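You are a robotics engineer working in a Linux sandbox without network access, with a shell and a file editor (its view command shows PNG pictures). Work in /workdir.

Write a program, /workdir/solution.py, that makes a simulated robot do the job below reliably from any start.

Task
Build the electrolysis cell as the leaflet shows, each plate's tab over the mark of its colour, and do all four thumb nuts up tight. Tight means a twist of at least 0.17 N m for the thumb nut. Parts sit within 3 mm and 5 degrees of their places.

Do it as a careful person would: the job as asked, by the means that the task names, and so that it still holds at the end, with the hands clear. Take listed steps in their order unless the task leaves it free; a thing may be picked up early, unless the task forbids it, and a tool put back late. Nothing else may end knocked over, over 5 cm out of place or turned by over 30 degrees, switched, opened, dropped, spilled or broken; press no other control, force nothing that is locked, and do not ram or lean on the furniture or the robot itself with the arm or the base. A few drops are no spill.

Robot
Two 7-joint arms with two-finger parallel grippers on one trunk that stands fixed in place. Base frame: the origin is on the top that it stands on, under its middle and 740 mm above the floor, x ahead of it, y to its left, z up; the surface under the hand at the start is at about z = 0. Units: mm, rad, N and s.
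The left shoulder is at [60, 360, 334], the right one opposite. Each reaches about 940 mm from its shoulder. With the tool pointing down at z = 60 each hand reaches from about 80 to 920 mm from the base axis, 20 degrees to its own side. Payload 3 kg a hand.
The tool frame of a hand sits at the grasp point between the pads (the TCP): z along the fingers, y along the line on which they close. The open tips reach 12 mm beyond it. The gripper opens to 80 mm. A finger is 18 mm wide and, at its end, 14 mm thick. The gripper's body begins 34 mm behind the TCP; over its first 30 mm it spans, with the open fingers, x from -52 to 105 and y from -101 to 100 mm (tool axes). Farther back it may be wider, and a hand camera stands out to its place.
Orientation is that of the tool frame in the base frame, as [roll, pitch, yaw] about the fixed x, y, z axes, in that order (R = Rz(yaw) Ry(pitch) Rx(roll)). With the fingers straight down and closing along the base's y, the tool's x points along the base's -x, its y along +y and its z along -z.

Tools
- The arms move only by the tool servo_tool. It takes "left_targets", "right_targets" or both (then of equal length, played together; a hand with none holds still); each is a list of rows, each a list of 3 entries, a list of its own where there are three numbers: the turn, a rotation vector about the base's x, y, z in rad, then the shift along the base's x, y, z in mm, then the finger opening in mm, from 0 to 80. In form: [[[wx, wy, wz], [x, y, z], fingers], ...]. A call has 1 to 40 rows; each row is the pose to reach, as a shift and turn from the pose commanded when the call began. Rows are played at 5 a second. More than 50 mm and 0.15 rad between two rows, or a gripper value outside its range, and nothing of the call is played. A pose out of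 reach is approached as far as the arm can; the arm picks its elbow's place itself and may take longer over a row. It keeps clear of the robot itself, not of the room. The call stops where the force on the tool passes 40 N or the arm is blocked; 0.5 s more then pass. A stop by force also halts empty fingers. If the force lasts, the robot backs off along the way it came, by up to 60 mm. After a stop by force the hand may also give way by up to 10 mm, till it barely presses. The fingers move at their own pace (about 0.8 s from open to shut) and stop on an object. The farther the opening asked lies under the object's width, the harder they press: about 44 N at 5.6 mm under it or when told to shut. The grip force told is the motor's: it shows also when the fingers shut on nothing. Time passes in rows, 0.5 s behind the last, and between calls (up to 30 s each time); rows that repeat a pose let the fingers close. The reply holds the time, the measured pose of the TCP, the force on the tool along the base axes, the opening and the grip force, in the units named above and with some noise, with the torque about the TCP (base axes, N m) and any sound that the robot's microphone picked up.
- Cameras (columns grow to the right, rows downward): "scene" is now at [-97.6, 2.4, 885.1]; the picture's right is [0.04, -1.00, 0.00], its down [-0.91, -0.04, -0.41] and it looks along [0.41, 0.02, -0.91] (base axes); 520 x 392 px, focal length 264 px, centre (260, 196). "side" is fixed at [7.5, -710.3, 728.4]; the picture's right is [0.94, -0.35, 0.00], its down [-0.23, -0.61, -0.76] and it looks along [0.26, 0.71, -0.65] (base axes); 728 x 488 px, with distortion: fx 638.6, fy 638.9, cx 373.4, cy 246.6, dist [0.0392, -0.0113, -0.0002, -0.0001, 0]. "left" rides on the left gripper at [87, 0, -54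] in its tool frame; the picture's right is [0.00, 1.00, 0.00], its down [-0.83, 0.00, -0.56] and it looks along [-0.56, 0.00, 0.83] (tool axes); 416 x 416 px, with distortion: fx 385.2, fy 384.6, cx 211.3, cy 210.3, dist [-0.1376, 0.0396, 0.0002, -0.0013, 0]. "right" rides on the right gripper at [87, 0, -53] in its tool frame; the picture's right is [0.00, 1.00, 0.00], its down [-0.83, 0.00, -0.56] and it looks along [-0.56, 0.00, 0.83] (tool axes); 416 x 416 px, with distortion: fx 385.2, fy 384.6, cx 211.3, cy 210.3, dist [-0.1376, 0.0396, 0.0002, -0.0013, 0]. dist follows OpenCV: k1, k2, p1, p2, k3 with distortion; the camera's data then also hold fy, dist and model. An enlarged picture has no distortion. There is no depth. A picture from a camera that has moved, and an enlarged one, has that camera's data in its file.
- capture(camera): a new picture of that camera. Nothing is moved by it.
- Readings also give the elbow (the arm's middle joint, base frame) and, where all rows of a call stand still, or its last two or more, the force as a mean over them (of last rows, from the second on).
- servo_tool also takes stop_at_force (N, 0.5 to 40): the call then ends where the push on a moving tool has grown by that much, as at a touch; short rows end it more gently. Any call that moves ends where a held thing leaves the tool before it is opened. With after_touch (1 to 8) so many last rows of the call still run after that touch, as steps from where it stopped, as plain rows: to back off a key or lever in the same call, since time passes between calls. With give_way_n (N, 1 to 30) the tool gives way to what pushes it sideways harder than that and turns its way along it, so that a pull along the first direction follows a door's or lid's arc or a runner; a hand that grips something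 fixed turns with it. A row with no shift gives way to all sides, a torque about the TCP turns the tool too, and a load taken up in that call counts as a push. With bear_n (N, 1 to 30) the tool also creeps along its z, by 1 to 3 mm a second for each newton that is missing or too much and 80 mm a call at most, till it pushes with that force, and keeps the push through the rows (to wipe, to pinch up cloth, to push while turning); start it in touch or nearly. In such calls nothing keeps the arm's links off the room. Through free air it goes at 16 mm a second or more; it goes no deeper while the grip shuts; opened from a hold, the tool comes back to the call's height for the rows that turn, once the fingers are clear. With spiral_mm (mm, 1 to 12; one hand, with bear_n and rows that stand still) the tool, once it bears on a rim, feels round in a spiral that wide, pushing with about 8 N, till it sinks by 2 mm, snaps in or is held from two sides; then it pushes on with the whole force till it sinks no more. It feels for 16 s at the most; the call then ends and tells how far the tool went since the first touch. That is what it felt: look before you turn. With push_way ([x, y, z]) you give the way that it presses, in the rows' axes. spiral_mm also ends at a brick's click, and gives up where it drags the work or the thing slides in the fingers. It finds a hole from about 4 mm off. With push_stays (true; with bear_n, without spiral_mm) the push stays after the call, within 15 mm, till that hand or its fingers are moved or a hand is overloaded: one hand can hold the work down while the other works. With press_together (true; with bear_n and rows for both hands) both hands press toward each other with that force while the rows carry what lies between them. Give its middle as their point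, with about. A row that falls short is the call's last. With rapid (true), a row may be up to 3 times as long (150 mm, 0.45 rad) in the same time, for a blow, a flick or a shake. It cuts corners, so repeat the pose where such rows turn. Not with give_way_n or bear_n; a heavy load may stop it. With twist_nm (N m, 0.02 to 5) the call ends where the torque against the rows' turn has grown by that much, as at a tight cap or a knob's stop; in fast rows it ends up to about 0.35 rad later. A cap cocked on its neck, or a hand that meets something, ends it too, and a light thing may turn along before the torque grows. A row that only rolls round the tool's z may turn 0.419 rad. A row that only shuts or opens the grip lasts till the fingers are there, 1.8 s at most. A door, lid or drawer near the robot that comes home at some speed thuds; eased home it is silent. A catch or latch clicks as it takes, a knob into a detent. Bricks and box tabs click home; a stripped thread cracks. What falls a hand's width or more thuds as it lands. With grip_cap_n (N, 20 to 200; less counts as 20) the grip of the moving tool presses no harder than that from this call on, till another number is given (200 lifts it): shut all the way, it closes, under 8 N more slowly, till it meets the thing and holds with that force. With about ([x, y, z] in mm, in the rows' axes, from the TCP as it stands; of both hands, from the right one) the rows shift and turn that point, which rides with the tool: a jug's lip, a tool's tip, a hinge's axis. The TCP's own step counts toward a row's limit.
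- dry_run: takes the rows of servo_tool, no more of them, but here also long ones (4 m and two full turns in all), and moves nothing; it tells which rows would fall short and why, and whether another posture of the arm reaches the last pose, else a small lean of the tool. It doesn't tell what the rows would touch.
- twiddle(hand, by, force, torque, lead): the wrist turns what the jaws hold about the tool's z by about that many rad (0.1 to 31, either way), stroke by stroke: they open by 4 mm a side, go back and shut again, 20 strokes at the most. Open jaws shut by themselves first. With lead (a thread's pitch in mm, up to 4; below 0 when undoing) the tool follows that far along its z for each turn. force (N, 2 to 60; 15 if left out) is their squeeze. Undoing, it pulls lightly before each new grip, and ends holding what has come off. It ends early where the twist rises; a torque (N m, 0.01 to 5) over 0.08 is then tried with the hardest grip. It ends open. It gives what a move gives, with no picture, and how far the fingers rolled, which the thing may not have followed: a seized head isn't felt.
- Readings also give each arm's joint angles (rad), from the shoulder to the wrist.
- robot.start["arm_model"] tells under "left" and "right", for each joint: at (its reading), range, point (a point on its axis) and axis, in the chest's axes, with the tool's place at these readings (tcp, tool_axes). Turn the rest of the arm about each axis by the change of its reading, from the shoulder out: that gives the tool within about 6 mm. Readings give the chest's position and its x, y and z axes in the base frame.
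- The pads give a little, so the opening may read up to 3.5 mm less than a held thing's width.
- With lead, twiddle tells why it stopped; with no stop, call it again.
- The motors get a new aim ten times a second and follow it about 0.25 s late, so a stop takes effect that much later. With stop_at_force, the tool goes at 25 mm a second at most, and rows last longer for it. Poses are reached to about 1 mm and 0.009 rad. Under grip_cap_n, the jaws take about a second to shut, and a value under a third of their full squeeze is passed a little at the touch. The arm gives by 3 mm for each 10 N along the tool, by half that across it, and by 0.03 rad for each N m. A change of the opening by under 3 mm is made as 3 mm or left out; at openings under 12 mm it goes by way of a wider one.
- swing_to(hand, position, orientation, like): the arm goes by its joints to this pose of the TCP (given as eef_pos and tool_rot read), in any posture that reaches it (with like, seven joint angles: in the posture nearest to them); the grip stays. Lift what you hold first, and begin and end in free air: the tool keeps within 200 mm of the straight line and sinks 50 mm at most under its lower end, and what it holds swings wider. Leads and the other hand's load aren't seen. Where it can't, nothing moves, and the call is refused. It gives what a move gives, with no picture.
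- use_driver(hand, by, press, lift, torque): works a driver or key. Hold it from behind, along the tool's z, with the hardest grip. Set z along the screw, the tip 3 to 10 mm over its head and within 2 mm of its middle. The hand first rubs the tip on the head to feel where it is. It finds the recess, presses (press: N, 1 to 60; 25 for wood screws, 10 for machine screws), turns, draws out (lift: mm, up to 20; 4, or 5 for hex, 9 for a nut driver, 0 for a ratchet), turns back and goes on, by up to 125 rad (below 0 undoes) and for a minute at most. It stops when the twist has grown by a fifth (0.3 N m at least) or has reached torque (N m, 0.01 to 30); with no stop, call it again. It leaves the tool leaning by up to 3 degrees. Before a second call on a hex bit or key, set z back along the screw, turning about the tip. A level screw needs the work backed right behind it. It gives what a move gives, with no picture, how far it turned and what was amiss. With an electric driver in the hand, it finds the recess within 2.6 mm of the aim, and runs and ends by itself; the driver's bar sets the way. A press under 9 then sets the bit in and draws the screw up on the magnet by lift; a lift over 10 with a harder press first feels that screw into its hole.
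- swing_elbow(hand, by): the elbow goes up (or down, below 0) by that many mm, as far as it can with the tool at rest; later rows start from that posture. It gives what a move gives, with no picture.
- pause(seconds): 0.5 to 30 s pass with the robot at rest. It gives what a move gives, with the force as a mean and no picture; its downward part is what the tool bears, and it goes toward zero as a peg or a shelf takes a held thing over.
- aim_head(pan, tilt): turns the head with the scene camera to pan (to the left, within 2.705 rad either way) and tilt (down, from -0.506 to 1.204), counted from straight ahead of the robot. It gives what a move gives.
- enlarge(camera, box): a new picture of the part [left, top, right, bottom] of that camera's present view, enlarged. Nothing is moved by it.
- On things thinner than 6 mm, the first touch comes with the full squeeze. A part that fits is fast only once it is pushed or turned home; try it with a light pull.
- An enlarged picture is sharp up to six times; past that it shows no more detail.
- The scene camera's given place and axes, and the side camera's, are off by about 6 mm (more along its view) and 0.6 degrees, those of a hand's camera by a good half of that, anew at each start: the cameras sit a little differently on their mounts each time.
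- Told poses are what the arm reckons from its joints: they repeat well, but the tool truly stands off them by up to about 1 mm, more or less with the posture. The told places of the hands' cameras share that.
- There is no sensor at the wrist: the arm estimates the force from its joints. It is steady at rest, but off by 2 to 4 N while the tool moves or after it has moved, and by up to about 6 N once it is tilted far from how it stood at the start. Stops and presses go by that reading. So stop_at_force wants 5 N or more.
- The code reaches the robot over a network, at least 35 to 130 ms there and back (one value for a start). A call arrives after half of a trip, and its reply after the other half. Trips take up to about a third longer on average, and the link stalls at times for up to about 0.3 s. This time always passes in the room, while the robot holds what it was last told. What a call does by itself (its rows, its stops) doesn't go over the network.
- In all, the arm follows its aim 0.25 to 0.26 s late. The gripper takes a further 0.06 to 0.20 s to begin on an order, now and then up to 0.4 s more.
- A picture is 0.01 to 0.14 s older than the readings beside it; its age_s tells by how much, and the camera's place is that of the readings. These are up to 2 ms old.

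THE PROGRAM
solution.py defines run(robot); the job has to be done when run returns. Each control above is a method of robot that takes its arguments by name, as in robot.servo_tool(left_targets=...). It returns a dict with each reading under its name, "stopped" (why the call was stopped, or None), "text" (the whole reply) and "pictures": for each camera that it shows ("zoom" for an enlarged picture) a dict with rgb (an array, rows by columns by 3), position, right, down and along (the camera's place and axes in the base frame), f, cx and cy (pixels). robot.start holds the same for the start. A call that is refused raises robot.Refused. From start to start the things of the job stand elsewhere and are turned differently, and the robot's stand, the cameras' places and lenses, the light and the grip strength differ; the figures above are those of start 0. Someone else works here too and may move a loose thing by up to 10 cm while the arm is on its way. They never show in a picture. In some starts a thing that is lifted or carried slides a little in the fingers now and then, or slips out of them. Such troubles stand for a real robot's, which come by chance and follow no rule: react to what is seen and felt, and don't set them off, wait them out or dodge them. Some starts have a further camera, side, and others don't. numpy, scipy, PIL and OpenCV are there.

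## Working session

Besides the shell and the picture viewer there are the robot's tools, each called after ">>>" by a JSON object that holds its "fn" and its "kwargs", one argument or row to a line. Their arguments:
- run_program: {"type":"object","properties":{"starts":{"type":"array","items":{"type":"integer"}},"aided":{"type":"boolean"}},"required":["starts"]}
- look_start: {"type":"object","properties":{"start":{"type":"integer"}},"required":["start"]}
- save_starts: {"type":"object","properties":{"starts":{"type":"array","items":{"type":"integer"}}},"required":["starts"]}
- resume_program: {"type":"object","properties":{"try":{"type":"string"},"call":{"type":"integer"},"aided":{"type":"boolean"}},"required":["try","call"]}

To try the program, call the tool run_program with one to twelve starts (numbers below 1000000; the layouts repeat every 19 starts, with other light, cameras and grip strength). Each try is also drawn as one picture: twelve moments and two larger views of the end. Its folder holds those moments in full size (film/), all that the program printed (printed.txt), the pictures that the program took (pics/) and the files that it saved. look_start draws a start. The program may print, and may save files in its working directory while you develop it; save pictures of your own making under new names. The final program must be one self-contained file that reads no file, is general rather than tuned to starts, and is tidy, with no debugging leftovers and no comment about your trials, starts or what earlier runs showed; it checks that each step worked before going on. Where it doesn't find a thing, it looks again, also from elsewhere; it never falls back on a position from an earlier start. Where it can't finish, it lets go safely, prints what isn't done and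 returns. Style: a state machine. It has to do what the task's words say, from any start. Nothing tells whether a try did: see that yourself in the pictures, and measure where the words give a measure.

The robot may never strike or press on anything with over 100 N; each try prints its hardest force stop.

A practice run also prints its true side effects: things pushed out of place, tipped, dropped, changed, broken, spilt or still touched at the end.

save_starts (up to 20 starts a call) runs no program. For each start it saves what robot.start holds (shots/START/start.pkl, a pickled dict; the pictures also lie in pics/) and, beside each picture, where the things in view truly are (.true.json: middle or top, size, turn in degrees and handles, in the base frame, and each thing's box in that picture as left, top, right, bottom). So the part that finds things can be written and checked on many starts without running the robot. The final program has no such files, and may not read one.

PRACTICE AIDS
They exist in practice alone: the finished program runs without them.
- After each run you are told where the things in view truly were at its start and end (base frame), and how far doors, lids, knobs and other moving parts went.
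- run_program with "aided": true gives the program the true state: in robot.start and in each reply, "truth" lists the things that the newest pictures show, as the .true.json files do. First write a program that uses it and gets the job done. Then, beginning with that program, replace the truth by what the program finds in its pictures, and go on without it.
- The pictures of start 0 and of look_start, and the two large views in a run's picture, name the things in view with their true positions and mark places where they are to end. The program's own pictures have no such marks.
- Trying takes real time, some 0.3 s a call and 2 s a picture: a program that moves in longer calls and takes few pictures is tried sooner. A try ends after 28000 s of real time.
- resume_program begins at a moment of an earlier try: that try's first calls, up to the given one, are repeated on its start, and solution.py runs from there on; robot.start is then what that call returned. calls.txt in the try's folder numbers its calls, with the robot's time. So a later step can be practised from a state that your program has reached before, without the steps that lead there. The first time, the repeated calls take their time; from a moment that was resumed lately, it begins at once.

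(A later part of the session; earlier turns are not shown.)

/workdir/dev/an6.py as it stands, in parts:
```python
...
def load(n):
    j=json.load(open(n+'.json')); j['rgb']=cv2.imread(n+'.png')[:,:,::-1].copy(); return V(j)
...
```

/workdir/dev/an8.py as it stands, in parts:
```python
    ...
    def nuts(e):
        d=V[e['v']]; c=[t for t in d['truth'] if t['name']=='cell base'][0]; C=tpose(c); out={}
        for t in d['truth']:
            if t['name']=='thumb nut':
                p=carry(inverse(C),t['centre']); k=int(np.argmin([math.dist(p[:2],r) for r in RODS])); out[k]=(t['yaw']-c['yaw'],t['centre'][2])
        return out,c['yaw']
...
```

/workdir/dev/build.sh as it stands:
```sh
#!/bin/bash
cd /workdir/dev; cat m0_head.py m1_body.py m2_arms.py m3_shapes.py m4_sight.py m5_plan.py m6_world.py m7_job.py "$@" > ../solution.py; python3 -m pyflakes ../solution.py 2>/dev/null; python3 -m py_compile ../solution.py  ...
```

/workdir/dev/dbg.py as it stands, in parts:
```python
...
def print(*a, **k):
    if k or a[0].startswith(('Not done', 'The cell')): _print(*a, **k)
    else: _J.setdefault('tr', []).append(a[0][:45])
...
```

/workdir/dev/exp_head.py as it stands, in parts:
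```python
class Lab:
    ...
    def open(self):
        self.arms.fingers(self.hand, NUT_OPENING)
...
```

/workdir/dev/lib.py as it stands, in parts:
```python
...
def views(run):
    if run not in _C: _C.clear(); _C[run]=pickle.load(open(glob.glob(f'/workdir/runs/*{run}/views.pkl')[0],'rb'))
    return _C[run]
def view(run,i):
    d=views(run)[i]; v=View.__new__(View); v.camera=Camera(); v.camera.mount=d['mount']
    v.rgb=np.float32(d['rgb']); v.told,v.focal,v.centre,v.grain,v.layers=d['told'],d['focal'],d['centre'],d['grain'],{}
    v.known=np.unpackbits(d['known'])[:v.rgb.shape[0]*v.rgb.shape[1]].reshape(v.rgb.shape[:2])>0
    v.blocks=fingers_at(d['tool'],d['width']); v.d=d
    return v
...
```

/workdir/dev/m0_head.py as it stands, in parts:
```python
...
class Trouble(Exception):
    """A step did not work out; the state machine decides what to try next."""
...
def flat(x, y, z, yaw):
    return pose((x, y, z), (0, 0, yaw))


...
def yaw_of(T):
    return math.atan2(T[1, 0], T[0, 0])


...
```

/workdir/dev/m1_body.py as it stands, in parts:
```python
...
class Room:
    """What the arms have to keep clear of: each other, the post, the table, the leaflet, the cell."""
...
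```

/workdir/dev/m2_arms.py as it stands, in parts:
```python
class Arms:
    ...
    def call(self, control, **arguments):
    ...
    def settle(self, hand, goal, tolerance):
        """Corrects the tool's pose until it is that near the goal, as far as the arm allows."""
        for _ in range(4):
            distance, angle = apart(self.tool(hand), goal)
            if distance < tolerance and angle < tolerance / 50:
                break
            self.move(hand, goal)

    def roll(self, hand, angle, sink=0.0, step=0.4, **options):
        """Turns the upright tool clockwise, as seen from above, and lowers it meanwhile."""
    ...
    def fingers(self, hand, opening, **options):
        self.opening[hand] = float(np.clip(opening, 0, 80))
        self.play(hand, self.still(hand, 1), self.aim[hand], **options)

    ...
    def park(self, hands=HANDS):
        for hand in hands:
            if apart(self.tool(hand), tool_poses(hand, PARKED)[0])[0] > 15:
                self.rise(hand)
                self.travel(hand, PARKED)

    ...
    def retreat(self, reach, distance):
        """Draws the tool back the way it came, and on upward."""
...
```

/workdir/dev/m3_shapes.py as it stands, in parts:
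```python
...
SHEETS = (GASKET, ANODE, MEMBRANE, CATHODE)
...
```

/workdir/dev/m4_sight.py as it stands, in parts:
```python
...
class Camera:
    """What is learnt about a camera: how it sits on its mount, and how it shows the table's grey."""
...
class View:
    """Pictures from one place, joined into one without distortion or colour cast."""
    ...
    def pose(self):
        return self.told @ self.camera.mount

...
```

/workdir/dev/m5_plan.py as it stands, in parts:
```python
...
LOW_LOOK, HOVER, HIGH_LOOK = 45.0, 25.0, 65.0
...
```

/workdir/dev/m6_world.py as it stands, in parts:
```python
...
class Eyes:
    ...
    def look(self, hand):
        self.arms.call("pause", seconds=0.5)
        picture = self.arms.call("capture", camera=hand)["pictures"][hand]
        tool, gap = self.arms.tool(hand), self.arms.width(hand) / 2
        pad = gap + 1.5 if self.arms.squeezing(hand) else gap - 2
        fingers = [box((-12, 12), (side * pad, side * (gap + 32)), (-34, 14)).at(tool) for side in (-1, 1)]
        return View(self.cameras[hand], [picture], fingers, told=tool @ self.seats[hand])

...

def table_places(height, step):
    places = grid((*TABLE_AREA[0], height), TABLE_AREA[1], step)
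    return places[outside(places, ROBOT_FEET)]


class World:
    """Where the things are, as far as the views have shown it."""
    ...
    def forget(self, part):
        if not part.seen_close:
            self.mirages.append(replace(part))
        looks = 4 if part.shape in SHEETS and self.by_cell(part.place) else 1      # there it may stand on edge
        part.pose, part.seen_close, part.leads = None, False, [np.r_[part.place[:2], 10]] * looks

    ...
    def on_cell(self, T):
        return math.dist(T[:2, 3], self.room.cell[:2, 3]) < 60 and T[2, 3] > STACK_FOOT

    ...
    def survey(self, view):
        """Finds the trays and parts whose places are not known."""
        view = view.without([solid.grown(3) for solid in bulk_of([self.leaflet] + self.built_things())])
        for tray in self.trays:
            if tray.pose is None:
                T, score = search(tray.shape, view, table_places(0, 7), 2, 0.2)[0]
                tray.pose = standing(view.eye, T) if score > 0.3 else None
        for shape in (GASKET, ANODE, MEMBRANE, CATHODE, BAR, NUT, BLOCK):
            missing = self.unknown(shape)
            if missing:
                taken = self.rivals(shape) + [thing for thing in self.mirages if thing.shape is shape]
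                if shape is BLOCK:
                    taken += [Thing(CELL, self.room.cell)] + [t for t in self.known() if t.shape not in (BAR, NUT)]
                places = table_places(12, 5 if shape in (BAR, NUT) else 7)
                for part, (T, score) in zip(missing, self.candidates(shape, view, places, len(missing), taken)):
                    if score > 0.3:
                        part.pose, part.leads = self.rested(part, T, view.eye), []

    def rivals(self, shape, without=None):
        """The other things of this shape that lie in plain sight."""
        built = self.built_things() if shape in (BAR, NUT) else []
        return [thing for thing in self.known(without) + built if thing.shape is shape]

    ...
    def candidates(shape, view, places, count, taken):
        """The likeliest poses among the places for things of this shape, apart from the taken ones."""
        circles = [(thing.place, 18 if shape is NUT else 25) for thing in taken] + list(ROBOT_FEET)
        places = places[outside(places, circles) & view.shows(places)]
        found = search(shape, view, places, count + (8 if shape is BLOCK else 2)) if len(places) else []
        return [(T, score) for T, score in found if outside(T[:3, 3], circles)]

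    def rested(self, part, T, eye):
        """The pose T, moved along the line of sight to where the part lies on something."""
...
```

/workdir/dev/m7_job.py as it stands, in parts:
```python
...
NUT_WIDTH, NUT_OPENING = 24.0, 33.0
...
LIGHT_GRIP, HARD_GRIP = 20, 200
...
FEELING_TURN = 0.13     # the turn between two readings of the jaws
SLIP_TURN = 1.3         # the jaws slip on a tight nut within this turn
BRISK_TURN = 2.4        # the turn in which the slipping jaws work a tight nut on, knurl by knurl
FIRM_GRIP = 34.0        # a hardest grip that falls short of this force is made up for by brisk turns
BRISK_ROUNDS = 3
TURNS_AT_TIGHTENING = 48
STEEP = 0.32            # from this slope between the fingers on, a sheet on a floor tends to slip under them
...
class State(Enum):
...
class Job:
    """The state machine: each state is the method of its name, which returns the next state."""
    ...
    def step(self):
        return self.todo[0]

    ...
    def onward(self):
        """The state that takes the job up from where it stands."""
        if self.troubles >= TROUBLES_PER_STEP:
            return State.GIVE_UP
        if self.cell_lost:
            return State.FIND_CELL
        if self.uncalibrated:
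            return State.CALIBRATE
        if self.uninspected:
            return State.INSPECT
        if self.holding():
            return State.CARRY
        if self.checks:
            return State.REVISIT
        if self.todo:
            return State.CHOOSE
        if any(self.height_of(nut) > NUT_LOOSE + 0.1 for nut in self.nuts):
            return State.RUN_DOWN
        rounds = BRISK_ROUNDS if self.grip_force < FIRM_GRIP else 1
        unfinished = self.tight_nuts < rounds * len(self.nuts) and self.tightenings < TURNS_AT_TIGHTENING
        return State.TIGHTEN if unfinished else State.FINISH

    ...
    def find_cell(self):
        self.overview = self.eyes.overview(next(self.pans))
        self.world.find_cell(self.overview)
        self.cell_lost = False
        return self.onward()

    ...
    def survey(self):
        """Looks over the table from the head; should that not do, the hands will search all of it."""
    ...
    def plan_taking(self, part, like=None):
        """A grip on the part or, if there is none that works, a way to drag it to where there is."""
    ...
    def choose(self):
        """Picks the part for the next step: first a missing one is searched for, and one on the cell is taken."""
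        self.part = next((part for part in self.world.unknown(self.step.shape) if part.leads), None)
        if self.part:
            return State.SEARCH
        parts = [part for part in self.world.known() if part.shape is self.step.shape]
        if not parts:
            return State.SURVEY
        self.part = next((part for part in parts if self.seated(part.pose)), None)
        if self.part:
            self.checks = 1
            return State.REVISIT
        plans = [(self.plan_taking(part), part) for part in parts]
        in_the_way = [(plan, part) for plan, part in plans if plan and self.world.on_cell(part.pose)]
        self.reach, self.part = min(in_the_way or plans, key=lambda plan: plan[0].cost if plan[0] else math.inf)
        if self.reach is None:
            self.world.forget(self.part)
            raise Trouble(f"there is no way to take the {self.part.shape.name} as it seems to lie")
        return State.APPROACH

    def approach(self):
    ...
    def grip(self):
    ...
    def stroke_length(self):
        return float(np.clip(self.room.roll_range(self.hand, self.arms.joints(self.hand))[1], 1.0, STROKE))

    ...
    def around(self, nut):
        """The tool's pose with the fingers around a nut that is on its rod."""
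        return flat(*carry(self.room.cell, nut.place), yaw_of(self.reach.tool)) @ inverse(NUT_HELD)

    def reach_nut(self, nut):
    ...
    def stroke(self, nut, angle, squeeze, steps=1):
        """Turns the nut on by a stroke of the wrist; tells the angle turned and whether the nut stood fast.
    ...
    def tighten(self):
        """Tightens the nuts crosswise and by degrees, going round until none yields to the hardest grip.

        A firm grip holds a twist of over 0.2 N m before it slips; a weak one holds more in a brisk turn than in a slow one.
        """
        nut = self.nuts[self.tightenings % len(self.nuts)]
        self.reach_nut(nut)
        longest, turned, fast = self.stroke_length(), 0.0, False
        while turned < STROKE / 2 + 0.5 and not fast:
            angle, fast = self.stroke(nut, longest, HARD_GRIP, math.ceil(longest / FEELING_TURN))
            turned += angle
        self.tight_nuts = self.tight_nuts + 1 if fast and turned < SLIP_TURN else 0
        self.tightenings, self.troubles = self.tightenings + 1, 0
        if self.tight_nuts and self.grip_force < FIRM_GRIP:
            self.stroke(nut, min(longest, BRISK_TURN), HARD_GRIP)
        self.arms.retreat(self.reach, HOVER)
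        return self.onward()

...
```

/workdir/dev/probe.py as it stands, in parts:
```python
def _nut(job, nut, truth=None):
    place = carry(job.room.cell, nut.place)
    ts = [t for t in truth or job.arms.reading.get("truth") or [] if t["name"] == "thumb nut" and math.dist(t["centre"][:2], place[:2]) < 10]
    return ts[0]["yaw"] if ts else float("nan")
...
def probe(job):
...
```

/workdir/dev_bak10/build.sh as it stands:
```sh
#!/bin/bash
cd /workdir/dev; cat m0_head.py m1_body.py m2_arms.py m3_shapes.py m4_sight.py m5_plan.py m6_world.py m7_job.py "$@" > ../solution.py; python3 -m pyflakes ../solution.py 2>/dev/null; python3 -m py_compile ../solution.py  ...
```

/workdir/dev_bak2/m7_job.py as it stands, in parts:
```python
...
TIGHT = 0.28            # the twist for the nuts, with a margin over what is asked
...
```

```bash
cd /workdir; ls runs/062_start77; cat runs/062_start77/printed.txt; cat runs/062_start57/printed.txt; grep -n "def assembly" -A32 dev/m*.py; python3 - <<'E'
import json,glob
f=sorted(glob.glob('shots/0/pics/*scene*.true.json'))
print(f)
d=json.load(open(f[0]))
for t in (d if isinstance(d,list) else d.get('things',d)): print(t)
E
```

```text
calls.txt
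film
film.png
pics
printed.txt
solution.py
GRIP: the part slipped out of the fingers
CARRY: the part slipped out of the fingers
The cell is built and its four nuts are tight.
job ended at 1587.3
visits 16 gains 0:200 1:200 2:187 3:200 0:187 1:179 2:169 3:206 0:73 1:25 2:138 3:70 0:0 1:1 2:0 3:2
PROBE nut 0 left grip 42.4 mean 0.57 N m [0.39, 0.63, 0.61, 0.49, 0.76] yielded 0 deg in all
PROBE nut 1 left grip 42.4 mean 0.57 N m [0.55, 0.56, 0.55, 0.52, 0.68] yielded 0 deg in all
PROBE nut 2 left grip 42.3 mean 0.55 N m [0.43, 0.55, 0.73, 0.59, 0.46] yielded 0 deg in all
PROBE nut 3 left grip 42.5 mean 0.48 N m [0.58, 0.52, 0.54, 0.38, 0.36] yielded 2 deg in all
APPROACH: the thumb nut is not where it was
TIGHTEN: the right wrist was stopped in its turn: stopped in row 6 (right hand): the force on the tool passed its limit at 40 N (the readings are from after the stop); the commanded pose is now the measured one
TIGHTEN: the right wrist was stopped in its turn: stopped in row 5 (right hand): the force on the tool passed its limit at 40 N (the readings are from after the stop); the commanded pose is now the measured one
The cell is built and its four nuts are tight.
job ended at 1695.6
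visits 20 gains 0:209 1:200 2:216 3:199 0:187 1:155 2:180 3:180 0:2 1:33 2:26 2B1 3:33 3B4 0:21 0B3 1:16 1B0 2:0 2B1 3:25 3B2 0:4 0B3 1:0 1B0 2:1 2B0 3:3 3B6
PROBE nut 0 right grip 21.0 mean 0.30 N m [0.13, 0.22, 0.56, 0.27, 0.32] yielded 7 deg in all
PROBE nut 1 right grip 21.4 mean 0.24 N m [0.24, 0.15, 0.23, 0.37, 0.21] yielded 0 deg in all
PROBE nut 2 right grip 20.7 mean 0.23 N m [0.19, 0.22, 0.35, 0.42, -0.04] yielded 0 deg in all
PROBE nut 3 right grip 21.4 mean 0.21 N m [0.05, 0.34, 0.17, 0.2, 0.28] yielded 2 deg in all
dev/m5_plan.py:76:def assembly():
dev/m5_plan.py-77-    """The steps of the leaflet."""
dev/m5_plan.py-78-    steps, foot = [], STACK_FOOT
dev/m5_plan.py-79-    for shape, yaws in ((GASKET, (0, 1)), (ANODE, (1,)), (MEMBRANE, (0, 1)), (CATHODE, (0,)),
dev/m5_plan.py-80-                        (GASKET, (0, 1)), (BLOCK, (0, 1))):
dev/m5_plan.py-81-        half = shape.half[2]
dev/m5_plan.py-82-        steps.append(Step(shape, [flat(0, 0, foot + half, yaw * math.pi) for yaw in yaws], PIN_TOP, PIN_TOP - 5 - foot))
dev/m5_plan.py-83-        foot += 2 * half
dev/m5_plan.py-84-    for x in (ROD_X, -ROD_X):
dev/m5_plan.py-85-        steps.append(Step(BAR, [flat(x, 0, foot + 4, yaw * math.pi / 2) for yaw in (1, -1)], ROD_TOP, 9))
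dev/m5_plan.py-86-    for x, y in RODS:
dev/m5_plan.py-87-        steps.append(Step(NUT, [flat(x, y, NUT_SEAT, yaw * math.pi / 6) for yaw in range(12)], ROD_TOP, 1))
dev/m5_plan.py-88-    return steps
dev/m5_plan.py-89-
dev/m5_plan.py-90-
dev/m5_plan.py-91-def tidied(shape, T):
dev/m5_plan.py-92-    """The same pose by the part's symmetry: face up, or for a nut with its y level."""
dev/m5_plan.py-93-    if shape is NUT:
dev/m5_plan.py-94-        return T @ flat(0, 0, 0, math.atan2(T[2, 1], T[2, 0]))
dev/m5_plan.py-95-    return T @ DOWN if T[2, 2] < 0 else T
dev/m5_plan.py-96-
dev/m5_plan.py-97-
dev/m5_plan.py-98-@dataclass
dev/m5_plan.py-99-class Reach:
dev/m5_plan.py-100-    """A pose of a hand's tool, the way in which the tool comes to it, and the posture above it."""
dev/m5_plan.py-101-    hand: str
dev/m5_plan.py-102-    tool: np.ndarray
dev/m5_plan.py-103-    cost: float
dev/m5_plan.py-104-    way: np.ndarray = field(default_factory=DOWNWARD.copy)
dev/m5_plan.py-105-    width: float = 0.0      # of the part between the fingers
dev/m5_plan.py-106-    opening: float = 0.0    # of the fingers around it
dev/m5_plan.py-107-    on_floor: bool = False
dev/m5_plan.py-108-    shift: np.ndarray = None    # the way along which shut fingers then move the part
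['shots/0/pics/000_scene.true.json']
{'name': 'cell base', 'centre': [238.0, 20.0, 40.0], 'size': [160.0, 120.0, 80.0], 'yaw': 27.0, 'tilt': 0, 'foot_top_z': [0.0, 80.0], 'box': [235, 187, 285, 239]}
{'name': 'cell gasket', 'centre': [261.0, 337.0, 20.0], 'size': [92.0, 56.0, 3.0], 'yaw': -95.0, 'tilt': 0, 'foot_top_z': [18.0, 21.0], 'box': [156, 192, 185, 210]}
{'name': 'anode plate', 'centre': [373.0, 211.0, 20.0], 'size': [116.0, 56.0, 3.0], 'yaw': -86.0, 'tilt': 0, 'foot_top_z': [18.0, 21.0], 'box': [194, 168, 226, 182]}
{'name': 'membrane frame', 'centre': [345.0, 342.0, 20.0], 'size': [92.0, 56.0, 4.0], 'yaw': -100.0, 'tilt': 0, 'foot_top_z': [18.0, 22.0], 'box': [159, 171, 188, 189]}
{'name': 'cathode plate', 'centre': [274.0, 203.0, 20.0], 'size': [116.0, 56.0, 3.0], 'yaw': -99.0, 'tilt': 0, 'foot_top_z': [18.0, 21.0], 'box': [191, 189, 225, 208]}
{'name': 'cell gasket', 'centre': [459.0, 220.0, 14.0], 'size': [92.0, 56.0, 3.0], 'yaw': -96.0, 'tilt': 17, 'foot_top_z': [4.0, 24.0], 'box': [197, 150, 223, 162]}
{'name': 'top cell block', 'centre': [141.0, -165.0, 9.0], 'size': [122.0, 56.0, 18.0], 'yaw': 157.0, 'tilt': 0, 'foot_top_z': [0.0, 18.0], 'box': [300, 223, 326, 260]}
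{'name': 'clamp bar', 'centre': [423.0, -236.0, 17.0], 'size': [16.0, 100.0, 8.0], 'yaw': -85.0, 'tilt': 10, 'foot_top_z': [4.0, 29.0], 'box': [325, 158, 334, 179]}
{'name': 'clamp bar', 'centre': [388.0, -291.0, 18.0], 'size': [16.0, 100.0, 8.0], 'yaw': -89.0, 'tilt': 0, 'foot_top_z': [14.0, 22.0], 'box': [341, 164, 349, 189]}
{'name': 'thumb nut', 'centre': [289.0, -126.0, 8.0], 'size': [22.0, 22.0, 15.0], 'yaw': -18.0, 'tilt': 0, 'foot_top_z': [0.0, 15.0], 'box': [297, 196, 304, 204]}
{'name': 'thumb nut', 'centre': [592.0, -280.0, 8.0], 'size': [22.0, 22.0, 15.0], 'yaw': 4.0, 'tilt': 0, 'foot_top_z': [0.0, 15.0], 'box': [334, 130, 340, 136]}
{'name': 'thumb nut', 'centre': [468.0, -192.0, 12.0], 'size': [22.0, 22.0, 15.0], 'yaw': 135.0, 'tilt': 0, 'foot_top_z': [4.0, 19.0], 'box': [313, 155, 320, 161]}
{'name': 'thumb nut', 'centre': [415.0, -329.0, 12.0], 'size': [22.0, 22.0, 15.0], 'yaw': 168.0, 'tilt': 0, 'foot_top_z': [4.0, 19.0], 'box': [350, 168, 358, 175]}
{'name': 'leaflet', 'centre': [634.0, -1.0, 133.0], 'size': [420.0, 193.0, 265.0], 'yaw': -89.0, 'tilt': 0, 'foot_top_z': [0.0, 265.0], 'box': [209, 58, 334, 144]}
```

View /workdir/start0/pics/000_side.png

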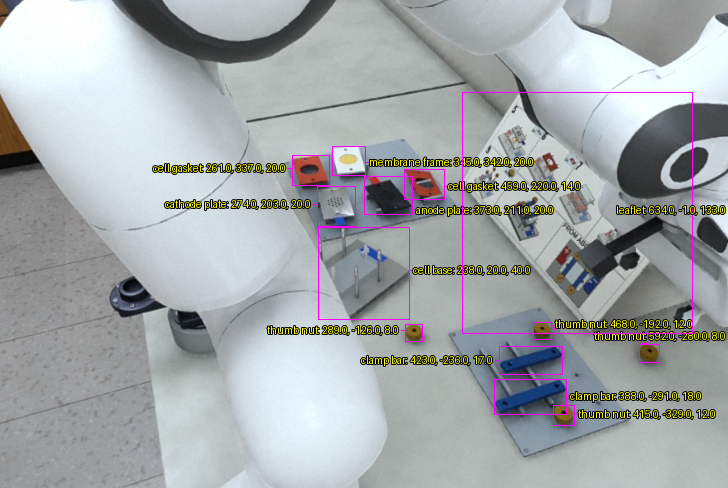

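```bash
cd /workdir; cp -r dev dev_bak11; grep -n "^RODS" dev/m*.py; grep -n "^STROKE" dev/m*.py; python3 - <<'E'
import json,glob
for s in range(19):
    f=sorted(glob.glob(f'shots/{s}/pics/*scene*.true.json'))
    if not f: print(s,'none'); continue
    d=json.load(open(f[0]))
    d=d if isinstance(d,list) else d.get('things',d)
    print(s,[t['centre'][:2] for t in d if t['name']=='cell base'],[t['centre'] for t in d if t['name']=='cell gasket'])
E
sed -n 1,75p dev/m5_plan.py
```

```text
dev/m3_shapes.py:164:RODS = [(ROD_X, ROD_Y), (-ROD_X, -ROD_Y), (ROD_X, -ROD_Y), (-ROD_X, ROD_Y)]
dev/m5_plan.py:16:STROKE = 3.6            # the turn of the wrist on a nut, where there is room for it
0 [[238.0, 20.0]] [[261.0, 337.0, 20.0], [459.0, 220.0, 14.0]]
1 [[179.0, -48.0]] [[275.0, 344.0, 20.0], [425.0, 185.0, 16.0]]
2 [[290.0, 5.0]] [[269.0, 347.0, 20.0], [452.0, 223.0, 14.0]]
3 [[180.0, -79.0]] [[237.0, 298.0, 19.0], [403.0, 166.0, 17.0]]
4 [[301.0, 121.0]] [[293.0, 455.0, 16.0], [451.0, 294.0, 20.0]]
5 [[215.0, 36.0]] [[213.0, 399.0, 20.0], [405.0, 245.0, 20.0]]
6 [[366.0, -7.0]] [[255.0, 352.0, 20.0], [463.0, 202.0, 20.0]]
7 [[274.0, 65.0]] [[215.0, 395.0, 20.0], [405.0, 245.0, 20.0]]
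8 [[194.0, -54.0]] [[278.0, 352.0, 20.0], [452.0, 214.0, 18.0]]
9 [[159.0, 124.0]] [[261.0, 452.0, 20.0], [455.0, 295.0, 20.0]]
10 [[200.0, 37.0]] [[267.0, 345.0, 20.0], [468.0, 192.0, 20.0]]
11 [[276.0, -14.0]] [[290.0, 354.0, 18.0], [453.0, 222.0, 14.0]]
12 [[306.0, 14.0]] [[264.0, 343.0, 20.0], [457.0, 196.0, 20.0]]
13 [[195.0, -36.0]] [[277.0, 350.0, 20.0], [452.0, 187.0, 20.0]]
14 [[422.0, 13.0]] [[286.0, 392.0, 19.0], [428.0, 283.0, 14.0]]
15 [[317.0, -36.0]] [[288.0, 344.0, 19.0], [455.0, 191.0, 20.0]]
16 [[269.0, 108.0]] [[334.0, 441.0, 18.0], [456.0, 290.0, 20.0]]
17 [[285.0, -88.0]] [[265.0, 245.0, 20.0], [455.0, 95.0, 20.0]]
18 [[166.0, 77.0]] [[214.0, 453.0, 20.0], [403.0, 324.0, 14.0]]


# ---------------------------------------------------------------- planning grips

TIP = 12.0              # how far the fingertips reach beyond the TCP
TIP_GAP = 0.7           # what they keep free of a surface below them
LOW_LOOK, HOVER, HIGH_LOOK = 45.0, 25.0, 65.0
RELEASE = 8.0           # how far the fingers open to let a part go
DETOUR = 9.0            # the cost of setting a part down and taking it anew
DOWNWARD = np.array([0, 0, -1.0])
TABLE = box((-300, 1000), (-1000, 1000), (-50, 0))
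PITCHES = (0, -0.2, 0.2, -0.35, 0.35, -0.47, 0.47, -0.6, 0.6)
PAD_HEIGHT = 19.0       # how far above the fingertips the pads still hold
DRAGS, NUDGES = (20.0, 30.0, 60.0, 110.0), (24.0, 16.0, 32.0, 40.0)
PRESS_LEANS = (0, -0.3, 0.5, 0.85)
STROKE = 3.6            # the turn of the wrist on a nut, where there is room for it
NUT_HELD = DOWN @ pose((0, 0, -7))
NUT_UPRIGHT = -0.994    # a held nut's axis along the tool's z, at the least
CAMERA_PLACE, CAMERA_SIGHT = np.array([87, 0, -54]), np.array([-0.45, 0, 0.893])


def gripper(tool, closed, opened):
    """The room that the gripper takes, with a margin, while the fingers go between two openings."""
    boxes = [box((-27, 27), (-103, 103), (-100, -31.5)), box((-34, 34), (-103, 103), (-100, -55)),
             box((-54, 0), (-24, 24), (-100, -43)), box((0, 80), (-10, 10), (-100, -55)),
             Box(pose(CAMERA_PLACE, (0, -0.59, 0)), np.full(3, 16.0))]
    for side in (-1, 1):
        for x, thickness, z in ((10.5, 15, (-7, TIP + TIP_GAP)), (12, 22, (-20, -7)), (12, 29, (-32, -20))):
            boxes.append(box((-x, x), (side * (closed / 2 - 1), side * (opened / 2 + thickness)), z))
    return [solid.at(tool) for solid in boxes]


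def corners_of(boxes):
    return np.concatenate([solid.corners() for solid in boxes])


def first_hit(points, way, boxes):
    """How far the points can go along the way before one of them enters a box."""
    nearest = math.inf
    for solid in boxes:
        enter, leave = crossings(points, way, solid)
        nearest = enter[enter < leave].min(initial=nearest)
    return nearest


class Clutter:
    """The things around a place."""

    def __init__(self, boxes, place, radius=170.0):
        self.boxes = [TABLE] + [b for b in boxes if off_slab(np.asarray(place), b.pose, b.half) < radius]
        points = np.concatenate([np.zeros((0, 3))] + [b.wires() for b in self.boxes[1:]])
        self.points = points[np.linalg.norm((points - place)[:, :2], axis=1) < radius]

    def leeway(self, boxes, way=DOWNWARD):
        """How far the boxes can go along the way; below 0 they have gone too far already."""
        return min(first_hit(corners_of(boxes), way, self.boxes), first_hit(self.points, -way, boxes))

    def resting(self, shape, T):
        """The level pose in which the shape comes to rest at T's place, or None if it would tip there."""
        level = flat(*T[:3, 3], yaw_of(T))
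        level = moved(level, self.leeway(shape.bulk(level)) * DOWNWARD)
        x, y, z = shape.half
        quarters = [box((a * x / 4, a * x), (b * y / 4, b * y), (-z, z)).at(level) for a in (-1, 1) for b in (-1, 1)]
        return level if all(self.leeway([quarter]) < 4.5 for quarter in quarters) else None


@dataclass
class Step:
    """A part of the cell and its seats in the cell's frame, which differ only by the part's symmetry."""
    shape: Shape
    seats: list
    guide_top: float    # the top of the pins or rods that it goes on
    highest: float      # how far above its seat they guide it well enough to let it go
```

```bash
cd /workdir; python3 - <<'E'
import re
p='dev/m7_job.py'; s=open(p).read()
s=s.replace('''BRISK_TURN = 2.4        # the turn in which the slipping jaws work a tight nut on, knurl by knurl
FIRM_GRIP = 34.0        # a hardest grip that falls short of this force is made up for by brisk turns
BRISK_ROUNDS = 3
''','''FIRM_GRIP = 34.0        # jaws that squeeze less than this slip sooner, so they try each nut more often
WEAK_GRIP_ROUNDS = 3
''')
s=s.replace("rounds = BRISK_ROUNDS if","rounds = WEAK_GRIP_ROUNDS if")
s=s.replace('''        """Tightens the nuts crosswise and by degrees, going round until none yields to the hardest grip.

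        A firm grip holds a twist of over 0.2 N m before it slips; a weak one holds more in a brisk turn than in a slow one.
        """
''','''        """Tightens the nuts crosswise and by degrees, going round until none yields to the hardest grip.

        That grip holds a twist of about 0.2 N m or more before it slips on the knurls.
        """
''')
s=s.replace('''        if self.tight_nuts and self.grip_force < FIRM_GRIP:
            self.stroke(nut, min(longest, BRISK_TURN), HARD_GRIP)
''','')
old=s[s.index("        plans = [(self.plan_taking(part), part) for part in parts]"):s.index("        return State.APPROACH\n")]
new='''        plans = [(plan, part) for part in parts if (plan := self.plan_taking(part))]
        if not plans:
            self.world.forget(parts[0])
            raise Trouble(f"there is no way to take the {self.step.shape.name} as it seems to lie")
        in_the_way = [(plan, part) for plan, part in plans if self.world.on_cell(part.pose)]
        in_turn = plans[:1] if self.step.shape in SHEETS else plans
        self.reach, self.part = min(in_the_way or in_turn, key=lambda entry: entry[0].cost)
'''
s=s.replace(old,new)
s=s.replace('''"""Picks the part for the next step: first a missing one is searched for, and one on the cell is taken."""''','''"""Picks the part for the next step. A missing one is searched for first; one that lies on the cell is taken
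        first; otherwise sheets are taken in the order in which they are laid out, and the rest as is handiest.
        """''')
open(p,'w').write(s)
p='dev/m6_world.py'; s=open(p).read()
old=s[s.index("                for part, (T, score) in zip(missing, self.candidates("):s.index("    def rivals(")]
new='''                found = self.candidates(shape, view, places, len(missing), taken)[:len(missing)]
                for part, T in zip(missing, in_laid_out_order(T for T, score in found if score > 0.3)):
                    part.pose, part.leads = self.rested(part, T, view.eye), []

'''
s=s.replace(old,new)
s=s.replace('''def table_places(height, step):''','''def in_laid_out_order(poses):
    """The poses from the near left to the far right."""
    return sorted(poses, key=lambda T: T[0, 3] - T[1, 3])


def table_places(height, step):''')
open(p,'w').write(s)
E
python3 --version; grep -n ":=" dev/m*.py | head; grep -n "class Reach" -A32 dev/m5_plan.py | grep -n "__bool__\|__len__"; 
cat > dev/probe_order.py <<'E'


def _mz(arms, hand):
    return arms.reading[hand + "_moment"][2]
def _curve(job, nut, steps, size):
    arms, hand = job.arms, job.hand
    goal = job.around(nut); y0 = _nut(job, nut)
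    arms.settle(hand, goal @ flat(0, 0, 0, 1.6 + (yaw_of(goal) - math.radians(y0) - 1.6) % (math.pi / 4)), 0.4)
    z = np.mean([arms.call("pause", seconds=0.5)[hand + "_moment"][2] for _ in range(3)])
    arms.fingers(hand, 0, grip_cap_n=HARD_GRIP); out = []
    for sign, n in steps:
        row = []
        for _ in range(n):
            arms.roll(hand, sign * size, sink=sign * size / math.tau)
            row.append("%.0f:%.2f" % ((y0 - _nut(job, nut) + 180) % 360 - 180, _mz(arms, hand) - z))
        print("  curve", sign, " ".join(row))
    arms.fingers(hand, NUT_OPENING)
def _undo(job, nut, turns):
    arms, hand = job.arms, job.hand; L = min(job.stroke_length(), 3.0); total = 0; n = 0
    while total < turns * 360 and n < 16:
        n += 1
        arms.settle(hand, job.around(nut), 0.4); arms.roll(hand, L); a = _nut(job, nut)
        arms.fingers(hand, 0, grip_cap_n=HARD_GRIP if total < 500 else LIGHT_GRIP)
        arms.roll(hand, -L, sink=-L / math.tau, step=0.3)
        arms.fingers(hand, NUT_OPENING)
        g = (_nut(job, nut) - a + 30) % 360 - 30; total += g; nut.pose[2, 3] += g / 360
    print("  undone", round(total), "deg in", n)
def _heights(job):
    t = job.arms.reading.get("truth") or []
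    print("  z", [(x["name"][:6], x["centre"][2], x["tilt"]) for x in t if math.dist(x["centre"][:2], job.room.cell[:2, 3]) < 80 and x["name"] != "cell base"])
def probe_order(job):
    arms = job.arms
    nut, partner = job.nuts[0], job.nuts[2]
    job.reach_nut(nut); _heights(job); print("ALL TIGHT, nut 0"); _curve(job, nut, ((-1, 12), (1, 16)), 0.1); arms.retreat(job.reach, HOVER)
    job.reach_nut(partner); _undo(job, partner, 3.8); arms.retreat(job.reach, HOVER)
    job.reach_nut(nut); _heights(job); print("PARTNER LOOSE, nut 0"); _curve(job, nut, ((1, 12),), 0.1)
    del _GAINS[:]
    for _ in range(3):
        L = job.stroke_length(); a, fast = job.stroke(nut, L, HARD_GRIP, math.ceil(L / FEELING_TURN))
        if fast: break
    print("  gains", _GAINS); _curve(job, nut, ((-1, 12), (1, 16)), 0.1)
    arms.retreat(job.reach, HOVER); job.eyes.look(job.hand); _heights(job)
    arms.park()


def run(robot):
    global in_laid_out_order
    cell = [t["centre"][:2] for t in robot.start["truth"] if t["name"] == "cell base"]
    B = bool(cell) and any(math.dist(cell[0], c) < 6 for c in ((317, -36), (290, 5), (200, 37), (179, -48), (274, 65)))
    print("ORDER", "B" if B else "A", cell)
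    if B:
        in_laid_out_order = lambda poses: sorted(poses, key=lambda T: T[1, 3] - T[0, 3])
    job = Job(robot); job.run()
    print("job ended at", job.arms.reading["clock"])
    if len(job.nuts) == 4:
        try:
            probe(job); probe_order(job)
        except Trouble as t:
            print("probe trouble", t)
E
dev/build.sh probe.py probe_order.py; awk 'length>120{print FILENAME": "FNR}' dev/m[0-7]*.py; sed -n '/def choose/,/def approach/p' dev/m7_job.py
```

```text
Python 3.13.15
dev/m7_job.py:217:        plans = [(plan, part) for part in parts if (plan := self.plan_taking(part))]
2625 ../solution.py
    def choose(self):
        """Picks the part for the next step. A missing one is searched for first; one that lies on the cell is taken
        first; otherwise sheets are taken in the order in which they are laid out, and the rest as is handiest.
        """
        self.part = next((part for part in self.world.unknown(self.step.shape) if part.leads), None)
        if self.part:
            return State.SEARCH
        parts = [part for part in self.world.known() if part.shape is self.step.shape]
        if not parts:
            return State.SURVEY
        self.part = next((part for part in parts if self.seated(part.pose)), None)
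        if self.part:
            self.checks = 1
            return State.REVISIT
        plans = [(plan, part) for part in parts if (plan := self.plan_taking(part))]
        if not plans:
            self.world.forget(parts[0])
            raise Trouble(f"there is no way to take the {self.step.shape.name} as it seems to lie")
        in_the_way = [(plan, part) for plan, part in plans if self.world.on_cell(part.pose)]
        in_turn = plans[:1] if self.step.shape in SHEETS else plans
        self.reach, self.part = min(in_the_way or in_turn, key=lambda entry: entry[0].cost)
        return State.APPROACH

    def approach(self):
```

```bash
cd /workdir; python3 - <<'E'
p='dev/m7_job.py'; s=open(p).read()
old=s[s.index("        if not plans:\n"):s.index("        return State.APPROACH\n")]
new='''        in_the_way = [(plan, part) for plan, part in plans if self.world.on_cell(part.pose)]
        in_turn = plans[:1] if self.step.shape in SHEETS else plans
        self.reach, self.part = min(in_the_way or in_turn, key=lambda entry: entry[0].cost, default=(None, parts[0]))
        if self.reach is None:
            self.world.forget(self.part)
            raise Trouble(f"there is no way to take the {self.part.shape.name} as it seems to lie")
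'''
s=s.replace(old,new); open(p,'w').write(s)
E
dev/build.sh probe.py probe_order.py; awk 'length>120{print FILENAME": "FNR}' dev/m[0-7]*.py; cat dev/lib.py | head -40; cat dev/t46.py | head -40
```

```text
2625 ../solution.py
import sys,glob,pickle; sys.path.insert(0,'/workdir/dev')
from load import *
from mont import mont
for _f in ('m0_head','m1_body','m2_arms','m3_shapes','m4_sight','m5_plan','m6_world','m7_job'):
    exec(compile(open(f'/workdir/dev/{_f}.py').read(),_f,'exec'))
np.set_printoptions(precision=2,suppress=True,linewidth=200)
NAMES={'cell gasket':GASKET,'anode plate':ANODE,'cathode plate':CATHODE,'membrane frame':MEMBRANE,'top cell block':BLOCK,'clamp bar':BAR,'thumb nut':NUT,'cell base':CELL}
SH={s.name:s for s in (GASKET,ANODE,CATHODE,MEMBRANE,BLOCK,BAR,NUT,CELL,SHEET_TRAY,BAR_TRAY,LEAFLET)}
def tpose(t):
    T=flat(*t['centre'],math.radians(t['yaw'])); n=t['name']
    if 'anode' in n: T=T@flat(12,0,0,math.pi)
    if 'cathode' in n: T=T@flat(-12,0,0,0)
    if 'bar' in n: T=T@flat(0,0,0,math.pi/2)
    if 'base' in n: T[2,3]=0
    if n=='leaflet': T=T@flat(0,-96.5,-133,math.pi/2)
    return T
def fingers_at(tool,w): return [box((-12,12),(s*(w/2-2),s*(w/2+32)),(-34,14)).at(tool) for s in(-1,1)]
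def draw(v,items,k=2,blocks=()):
    im=cv2.resize(np.uint8(np.clip(v.rgb[:,:,::-1],0,255)),None,fx=k,fy=k,interpolation=cv2.INTER_CUBIC)
    for sh,T in items:
        if T is None: continue
        p,n,o,w,q=match(sh,T,v,2.0,blocks)
        for u,g in zip(v.project(carry(T,p)),q/(1+o**4)):
            cv2.circle(im,tuple(int(x) for x in np.round(((u+.5)*k-.5)*8)),9,(0,255,0) if g>.4 else (255,0,255),-1,cv2.LINE_AA,3)
    return im
_C={}
def views(run):
    if run not in _C: _C.clear(); _C[run]=pickle.load(open(glob.glob(f'/workdir/runs/*{run}/views.pkl')[0],'rb'))
    return _C[run]
def view(run,i):
    d=views(run)[i]; v=View.__new__(View); v.camera=Camera(); v.camera.mount=d['mount']
    v.rgb=np.float32(d['rgb']); v.told,v.focal,v.centre,v.grain,v.layers=d['told'],d['focal'],d['centre'],d['grain'],{}
    v.known=np.unpackbits(d['known'])[:v.rgb.shape[0]*v.rgb.shape[1]].reshape(v.rgb.shape[:2])>0
    v.blocks=fingers_at(d['tool'],d['width']); v.d=d
    return v
def world_at(run,i):
    d=views(run)[i]; room=Room(); room.cell=d['cell']; W=World(room)
    for t,(n,T) in zip(W.trays+[W.leaflet],d['fixtures']): t.pose=T
    room.leaflet=W.leaflet.pose
    W.loose=[Thing(SH[n],T) for n,T in d['loose']]; W.built=[Thing(SH[n],T) for n,T in d['built']]
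from lib import *
from scipy.optimize import least_squares
data=pickle.load(open('/workdir/runs/038_start81/data.pkl','rb'))
room=Room(); hand='left'
rows=[]
for a,g,ok,e,dt,why in data:
    if not ok: continue
    q=np.linspace(a,e,60); T=tool_poses(hand,q); t=T[:,:3,3]; chord=np.linspace(t[0],t[-1],200)
    dev=np.linalg.norm(t[:,None]-chord,axis=2).min(1).max()
    sink=min(t[0,2],t[-1,2])-t[:,2].min()
    L=np.linalg.norm(np.diff(t,axis=0),axis=1)
    rows.append((dt,abs(e-a).max(),L.sum(),L.max()*59,dev,sink,room.spares(hand,q)[:,:3].min(),*abs(e-a)))
R=np.array(rows)
for name,f,x0 in (('maxq',lambda x:x[0]+x[1]*R[:,1],[1,1]),('maxq|tool',lambda x:x[0]+np.maximum(x[1]*R[:,1],x[2]*R[:,2]/1000),[1,1,4]),('maxq|toolmax',lambda x:x[0]+np.maximum(x[1]*R[:,1],x[2]*R[:,3]/1000),[1,1,4])):
    s=least_squares(lambda x:f(x)-R[:,0],x0,loss='cauchy',f_scale=0.2); r=R[:,0]-f(s.x); print(name,s.x,np.percentile(r,[0,10,50,90,95,100]))
    if name=='maxq': res=r
np.set_printoptions(precision=1)
o=np.argsort(-res)[:22]; print(np.c_[res[o],R[o,:7]])
print('big dev/sink'); k=(R[:,4]>160)|(R[:,5]>30); print(np.c_[res[k],R[k,:7]])
im=np.full((700,1500,3),255,np.uint8)
feats=[('maxq',R[:,1]),('toolpath',R[:,2]),('dev',R[:,4]),('q1',R[:,7]),('q7',R[:,13]),('max q1-6',R[:,7:13].max(1))]
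for n,(name,x) in enumerate(feats):
    ox,oy=(n%3)*500+30,(n//3)*350+300
    cv2.putText(im,'%s max %.1f'%(name,x.max()),(ox,oy-270),0,0.6,(0,0,0),1); cv2.line(im,(ox,oy),(ox+450,oy),(200,200,200))
    for a,b in zip(x,res): cv2.circle(im,(int(ox+450*a/x.max()),int(oy-160*b)),2,(200,0,0),-1)
cv2.imwrite('/workdir/v/a.png',im)
```

```bash
cd /workdir/dev; ls ../runs/*/views.pkl | tail -3; cat > t_sv.py <<'E'
from lib import *
run=sorted(glob.glob('/workdir/runs/*/views.pkl'))[-1].split('/')[-2]
print(run)
v=view(run,0); print(v.rgb.shape)
room=Room(); W=World(room); v.blocks=()
W.find_cell(v); W.survey(v)
for t in W.loose: print(t.shape.name, None if t.pose is None else t.place)
E
timeout 200 python3 t_sv.py
```

```text
../runs/046_start95/views.pkl
../runs/047_start113/views.pkl
../runs/048_start89/views.pkl
048_start89
(436, 436, 3)Traceback (most recent call last):
  File "/workdir/dev/t_sv.py", line 6, in <module>
    W.find_cell(v); W.survey(v)
    ~~~~~~~~~~~^^^
  File "m6_world", line 155, in find_cell
  File "m4_sight", line 351, in search
  File "m4_sight", line 336, in locate
  File "m4_sight", line 197, in fit
  File "m4_sight", line 152, in match
  File "m4_sight", line 92, in shows
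TypeError: can only concatenate tuple (not "list") to tuple
```

```bash
cd /workdir/dev; cat > t_sv.py <<'E'
from lib import *
run='048_start89'
i=next(i for i,d in enumerate(views(run)) if d['rgb'].shape[0]>500); print(i)
v=view(run,i); print(v.rgb.shape)
room=Room(); W=World(room); v.blocks=[]
W.find_cell(v); W.survey(v)
for t in W.loose: print(t.shape.name, None if t.pose is None else t.place)
E
timeout 200 python3 t_sv.py
```

```text
Traceback (most recent call last):
  File "/workdir/dev/t_sv.py", line 3, in <module>
    i=next(i for i,d in enumerate(views(run)) if d['rgb'].shape[0]>500); print(i)
StopIteration
```

```bash
cd /workdir/dev; ls -S ../runs/*/views.pkl | head -3; cat > t_sv.py <<'E'
from lib import *
import pickle
st=pickle.load(open('/workdir/shots/6/start.pkl','rb'))
pic=st['pictures']['scene']
v=View(Camera(),[pic],focal=950)
room=Room(); W=World(room)
room.cell=flat(366,-7,0,0); W.leaflet.pose=flat(700,0,0,0)
W.survey(v)
for t in W.loose: print(t.shape.name, None if t.pose is None else t.place)
E
timeout 250 python3 t_sv.py
```

```text
../runs/033_start65/views.pkl
../runs/023_start4/views.pkl
../runs/027_start21/views.pkl
gasket [257.52 353.91   9.85]
anode plate [365.95 197.99   5.5 ]
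membrane frame [355.2  340.68  20.  ]
cathode plate [277.38 212.99  12.23]
gasket [468.28 202.23   8.94]
top block [ 231.3  -289.78   12.3 ]
clamp bar [ 403.1  -224.27   14.02]
clamp bar [ 400.04 -224.58   11.64]
thumb nut [217.88  22.58   9.04]
thumb nut [ 309.4  -116.71    7.5 ]
thumb nut [ 485.37 -175.76   11.5 ]
thumb nut [ 395.48 -348.35   15.17]
```

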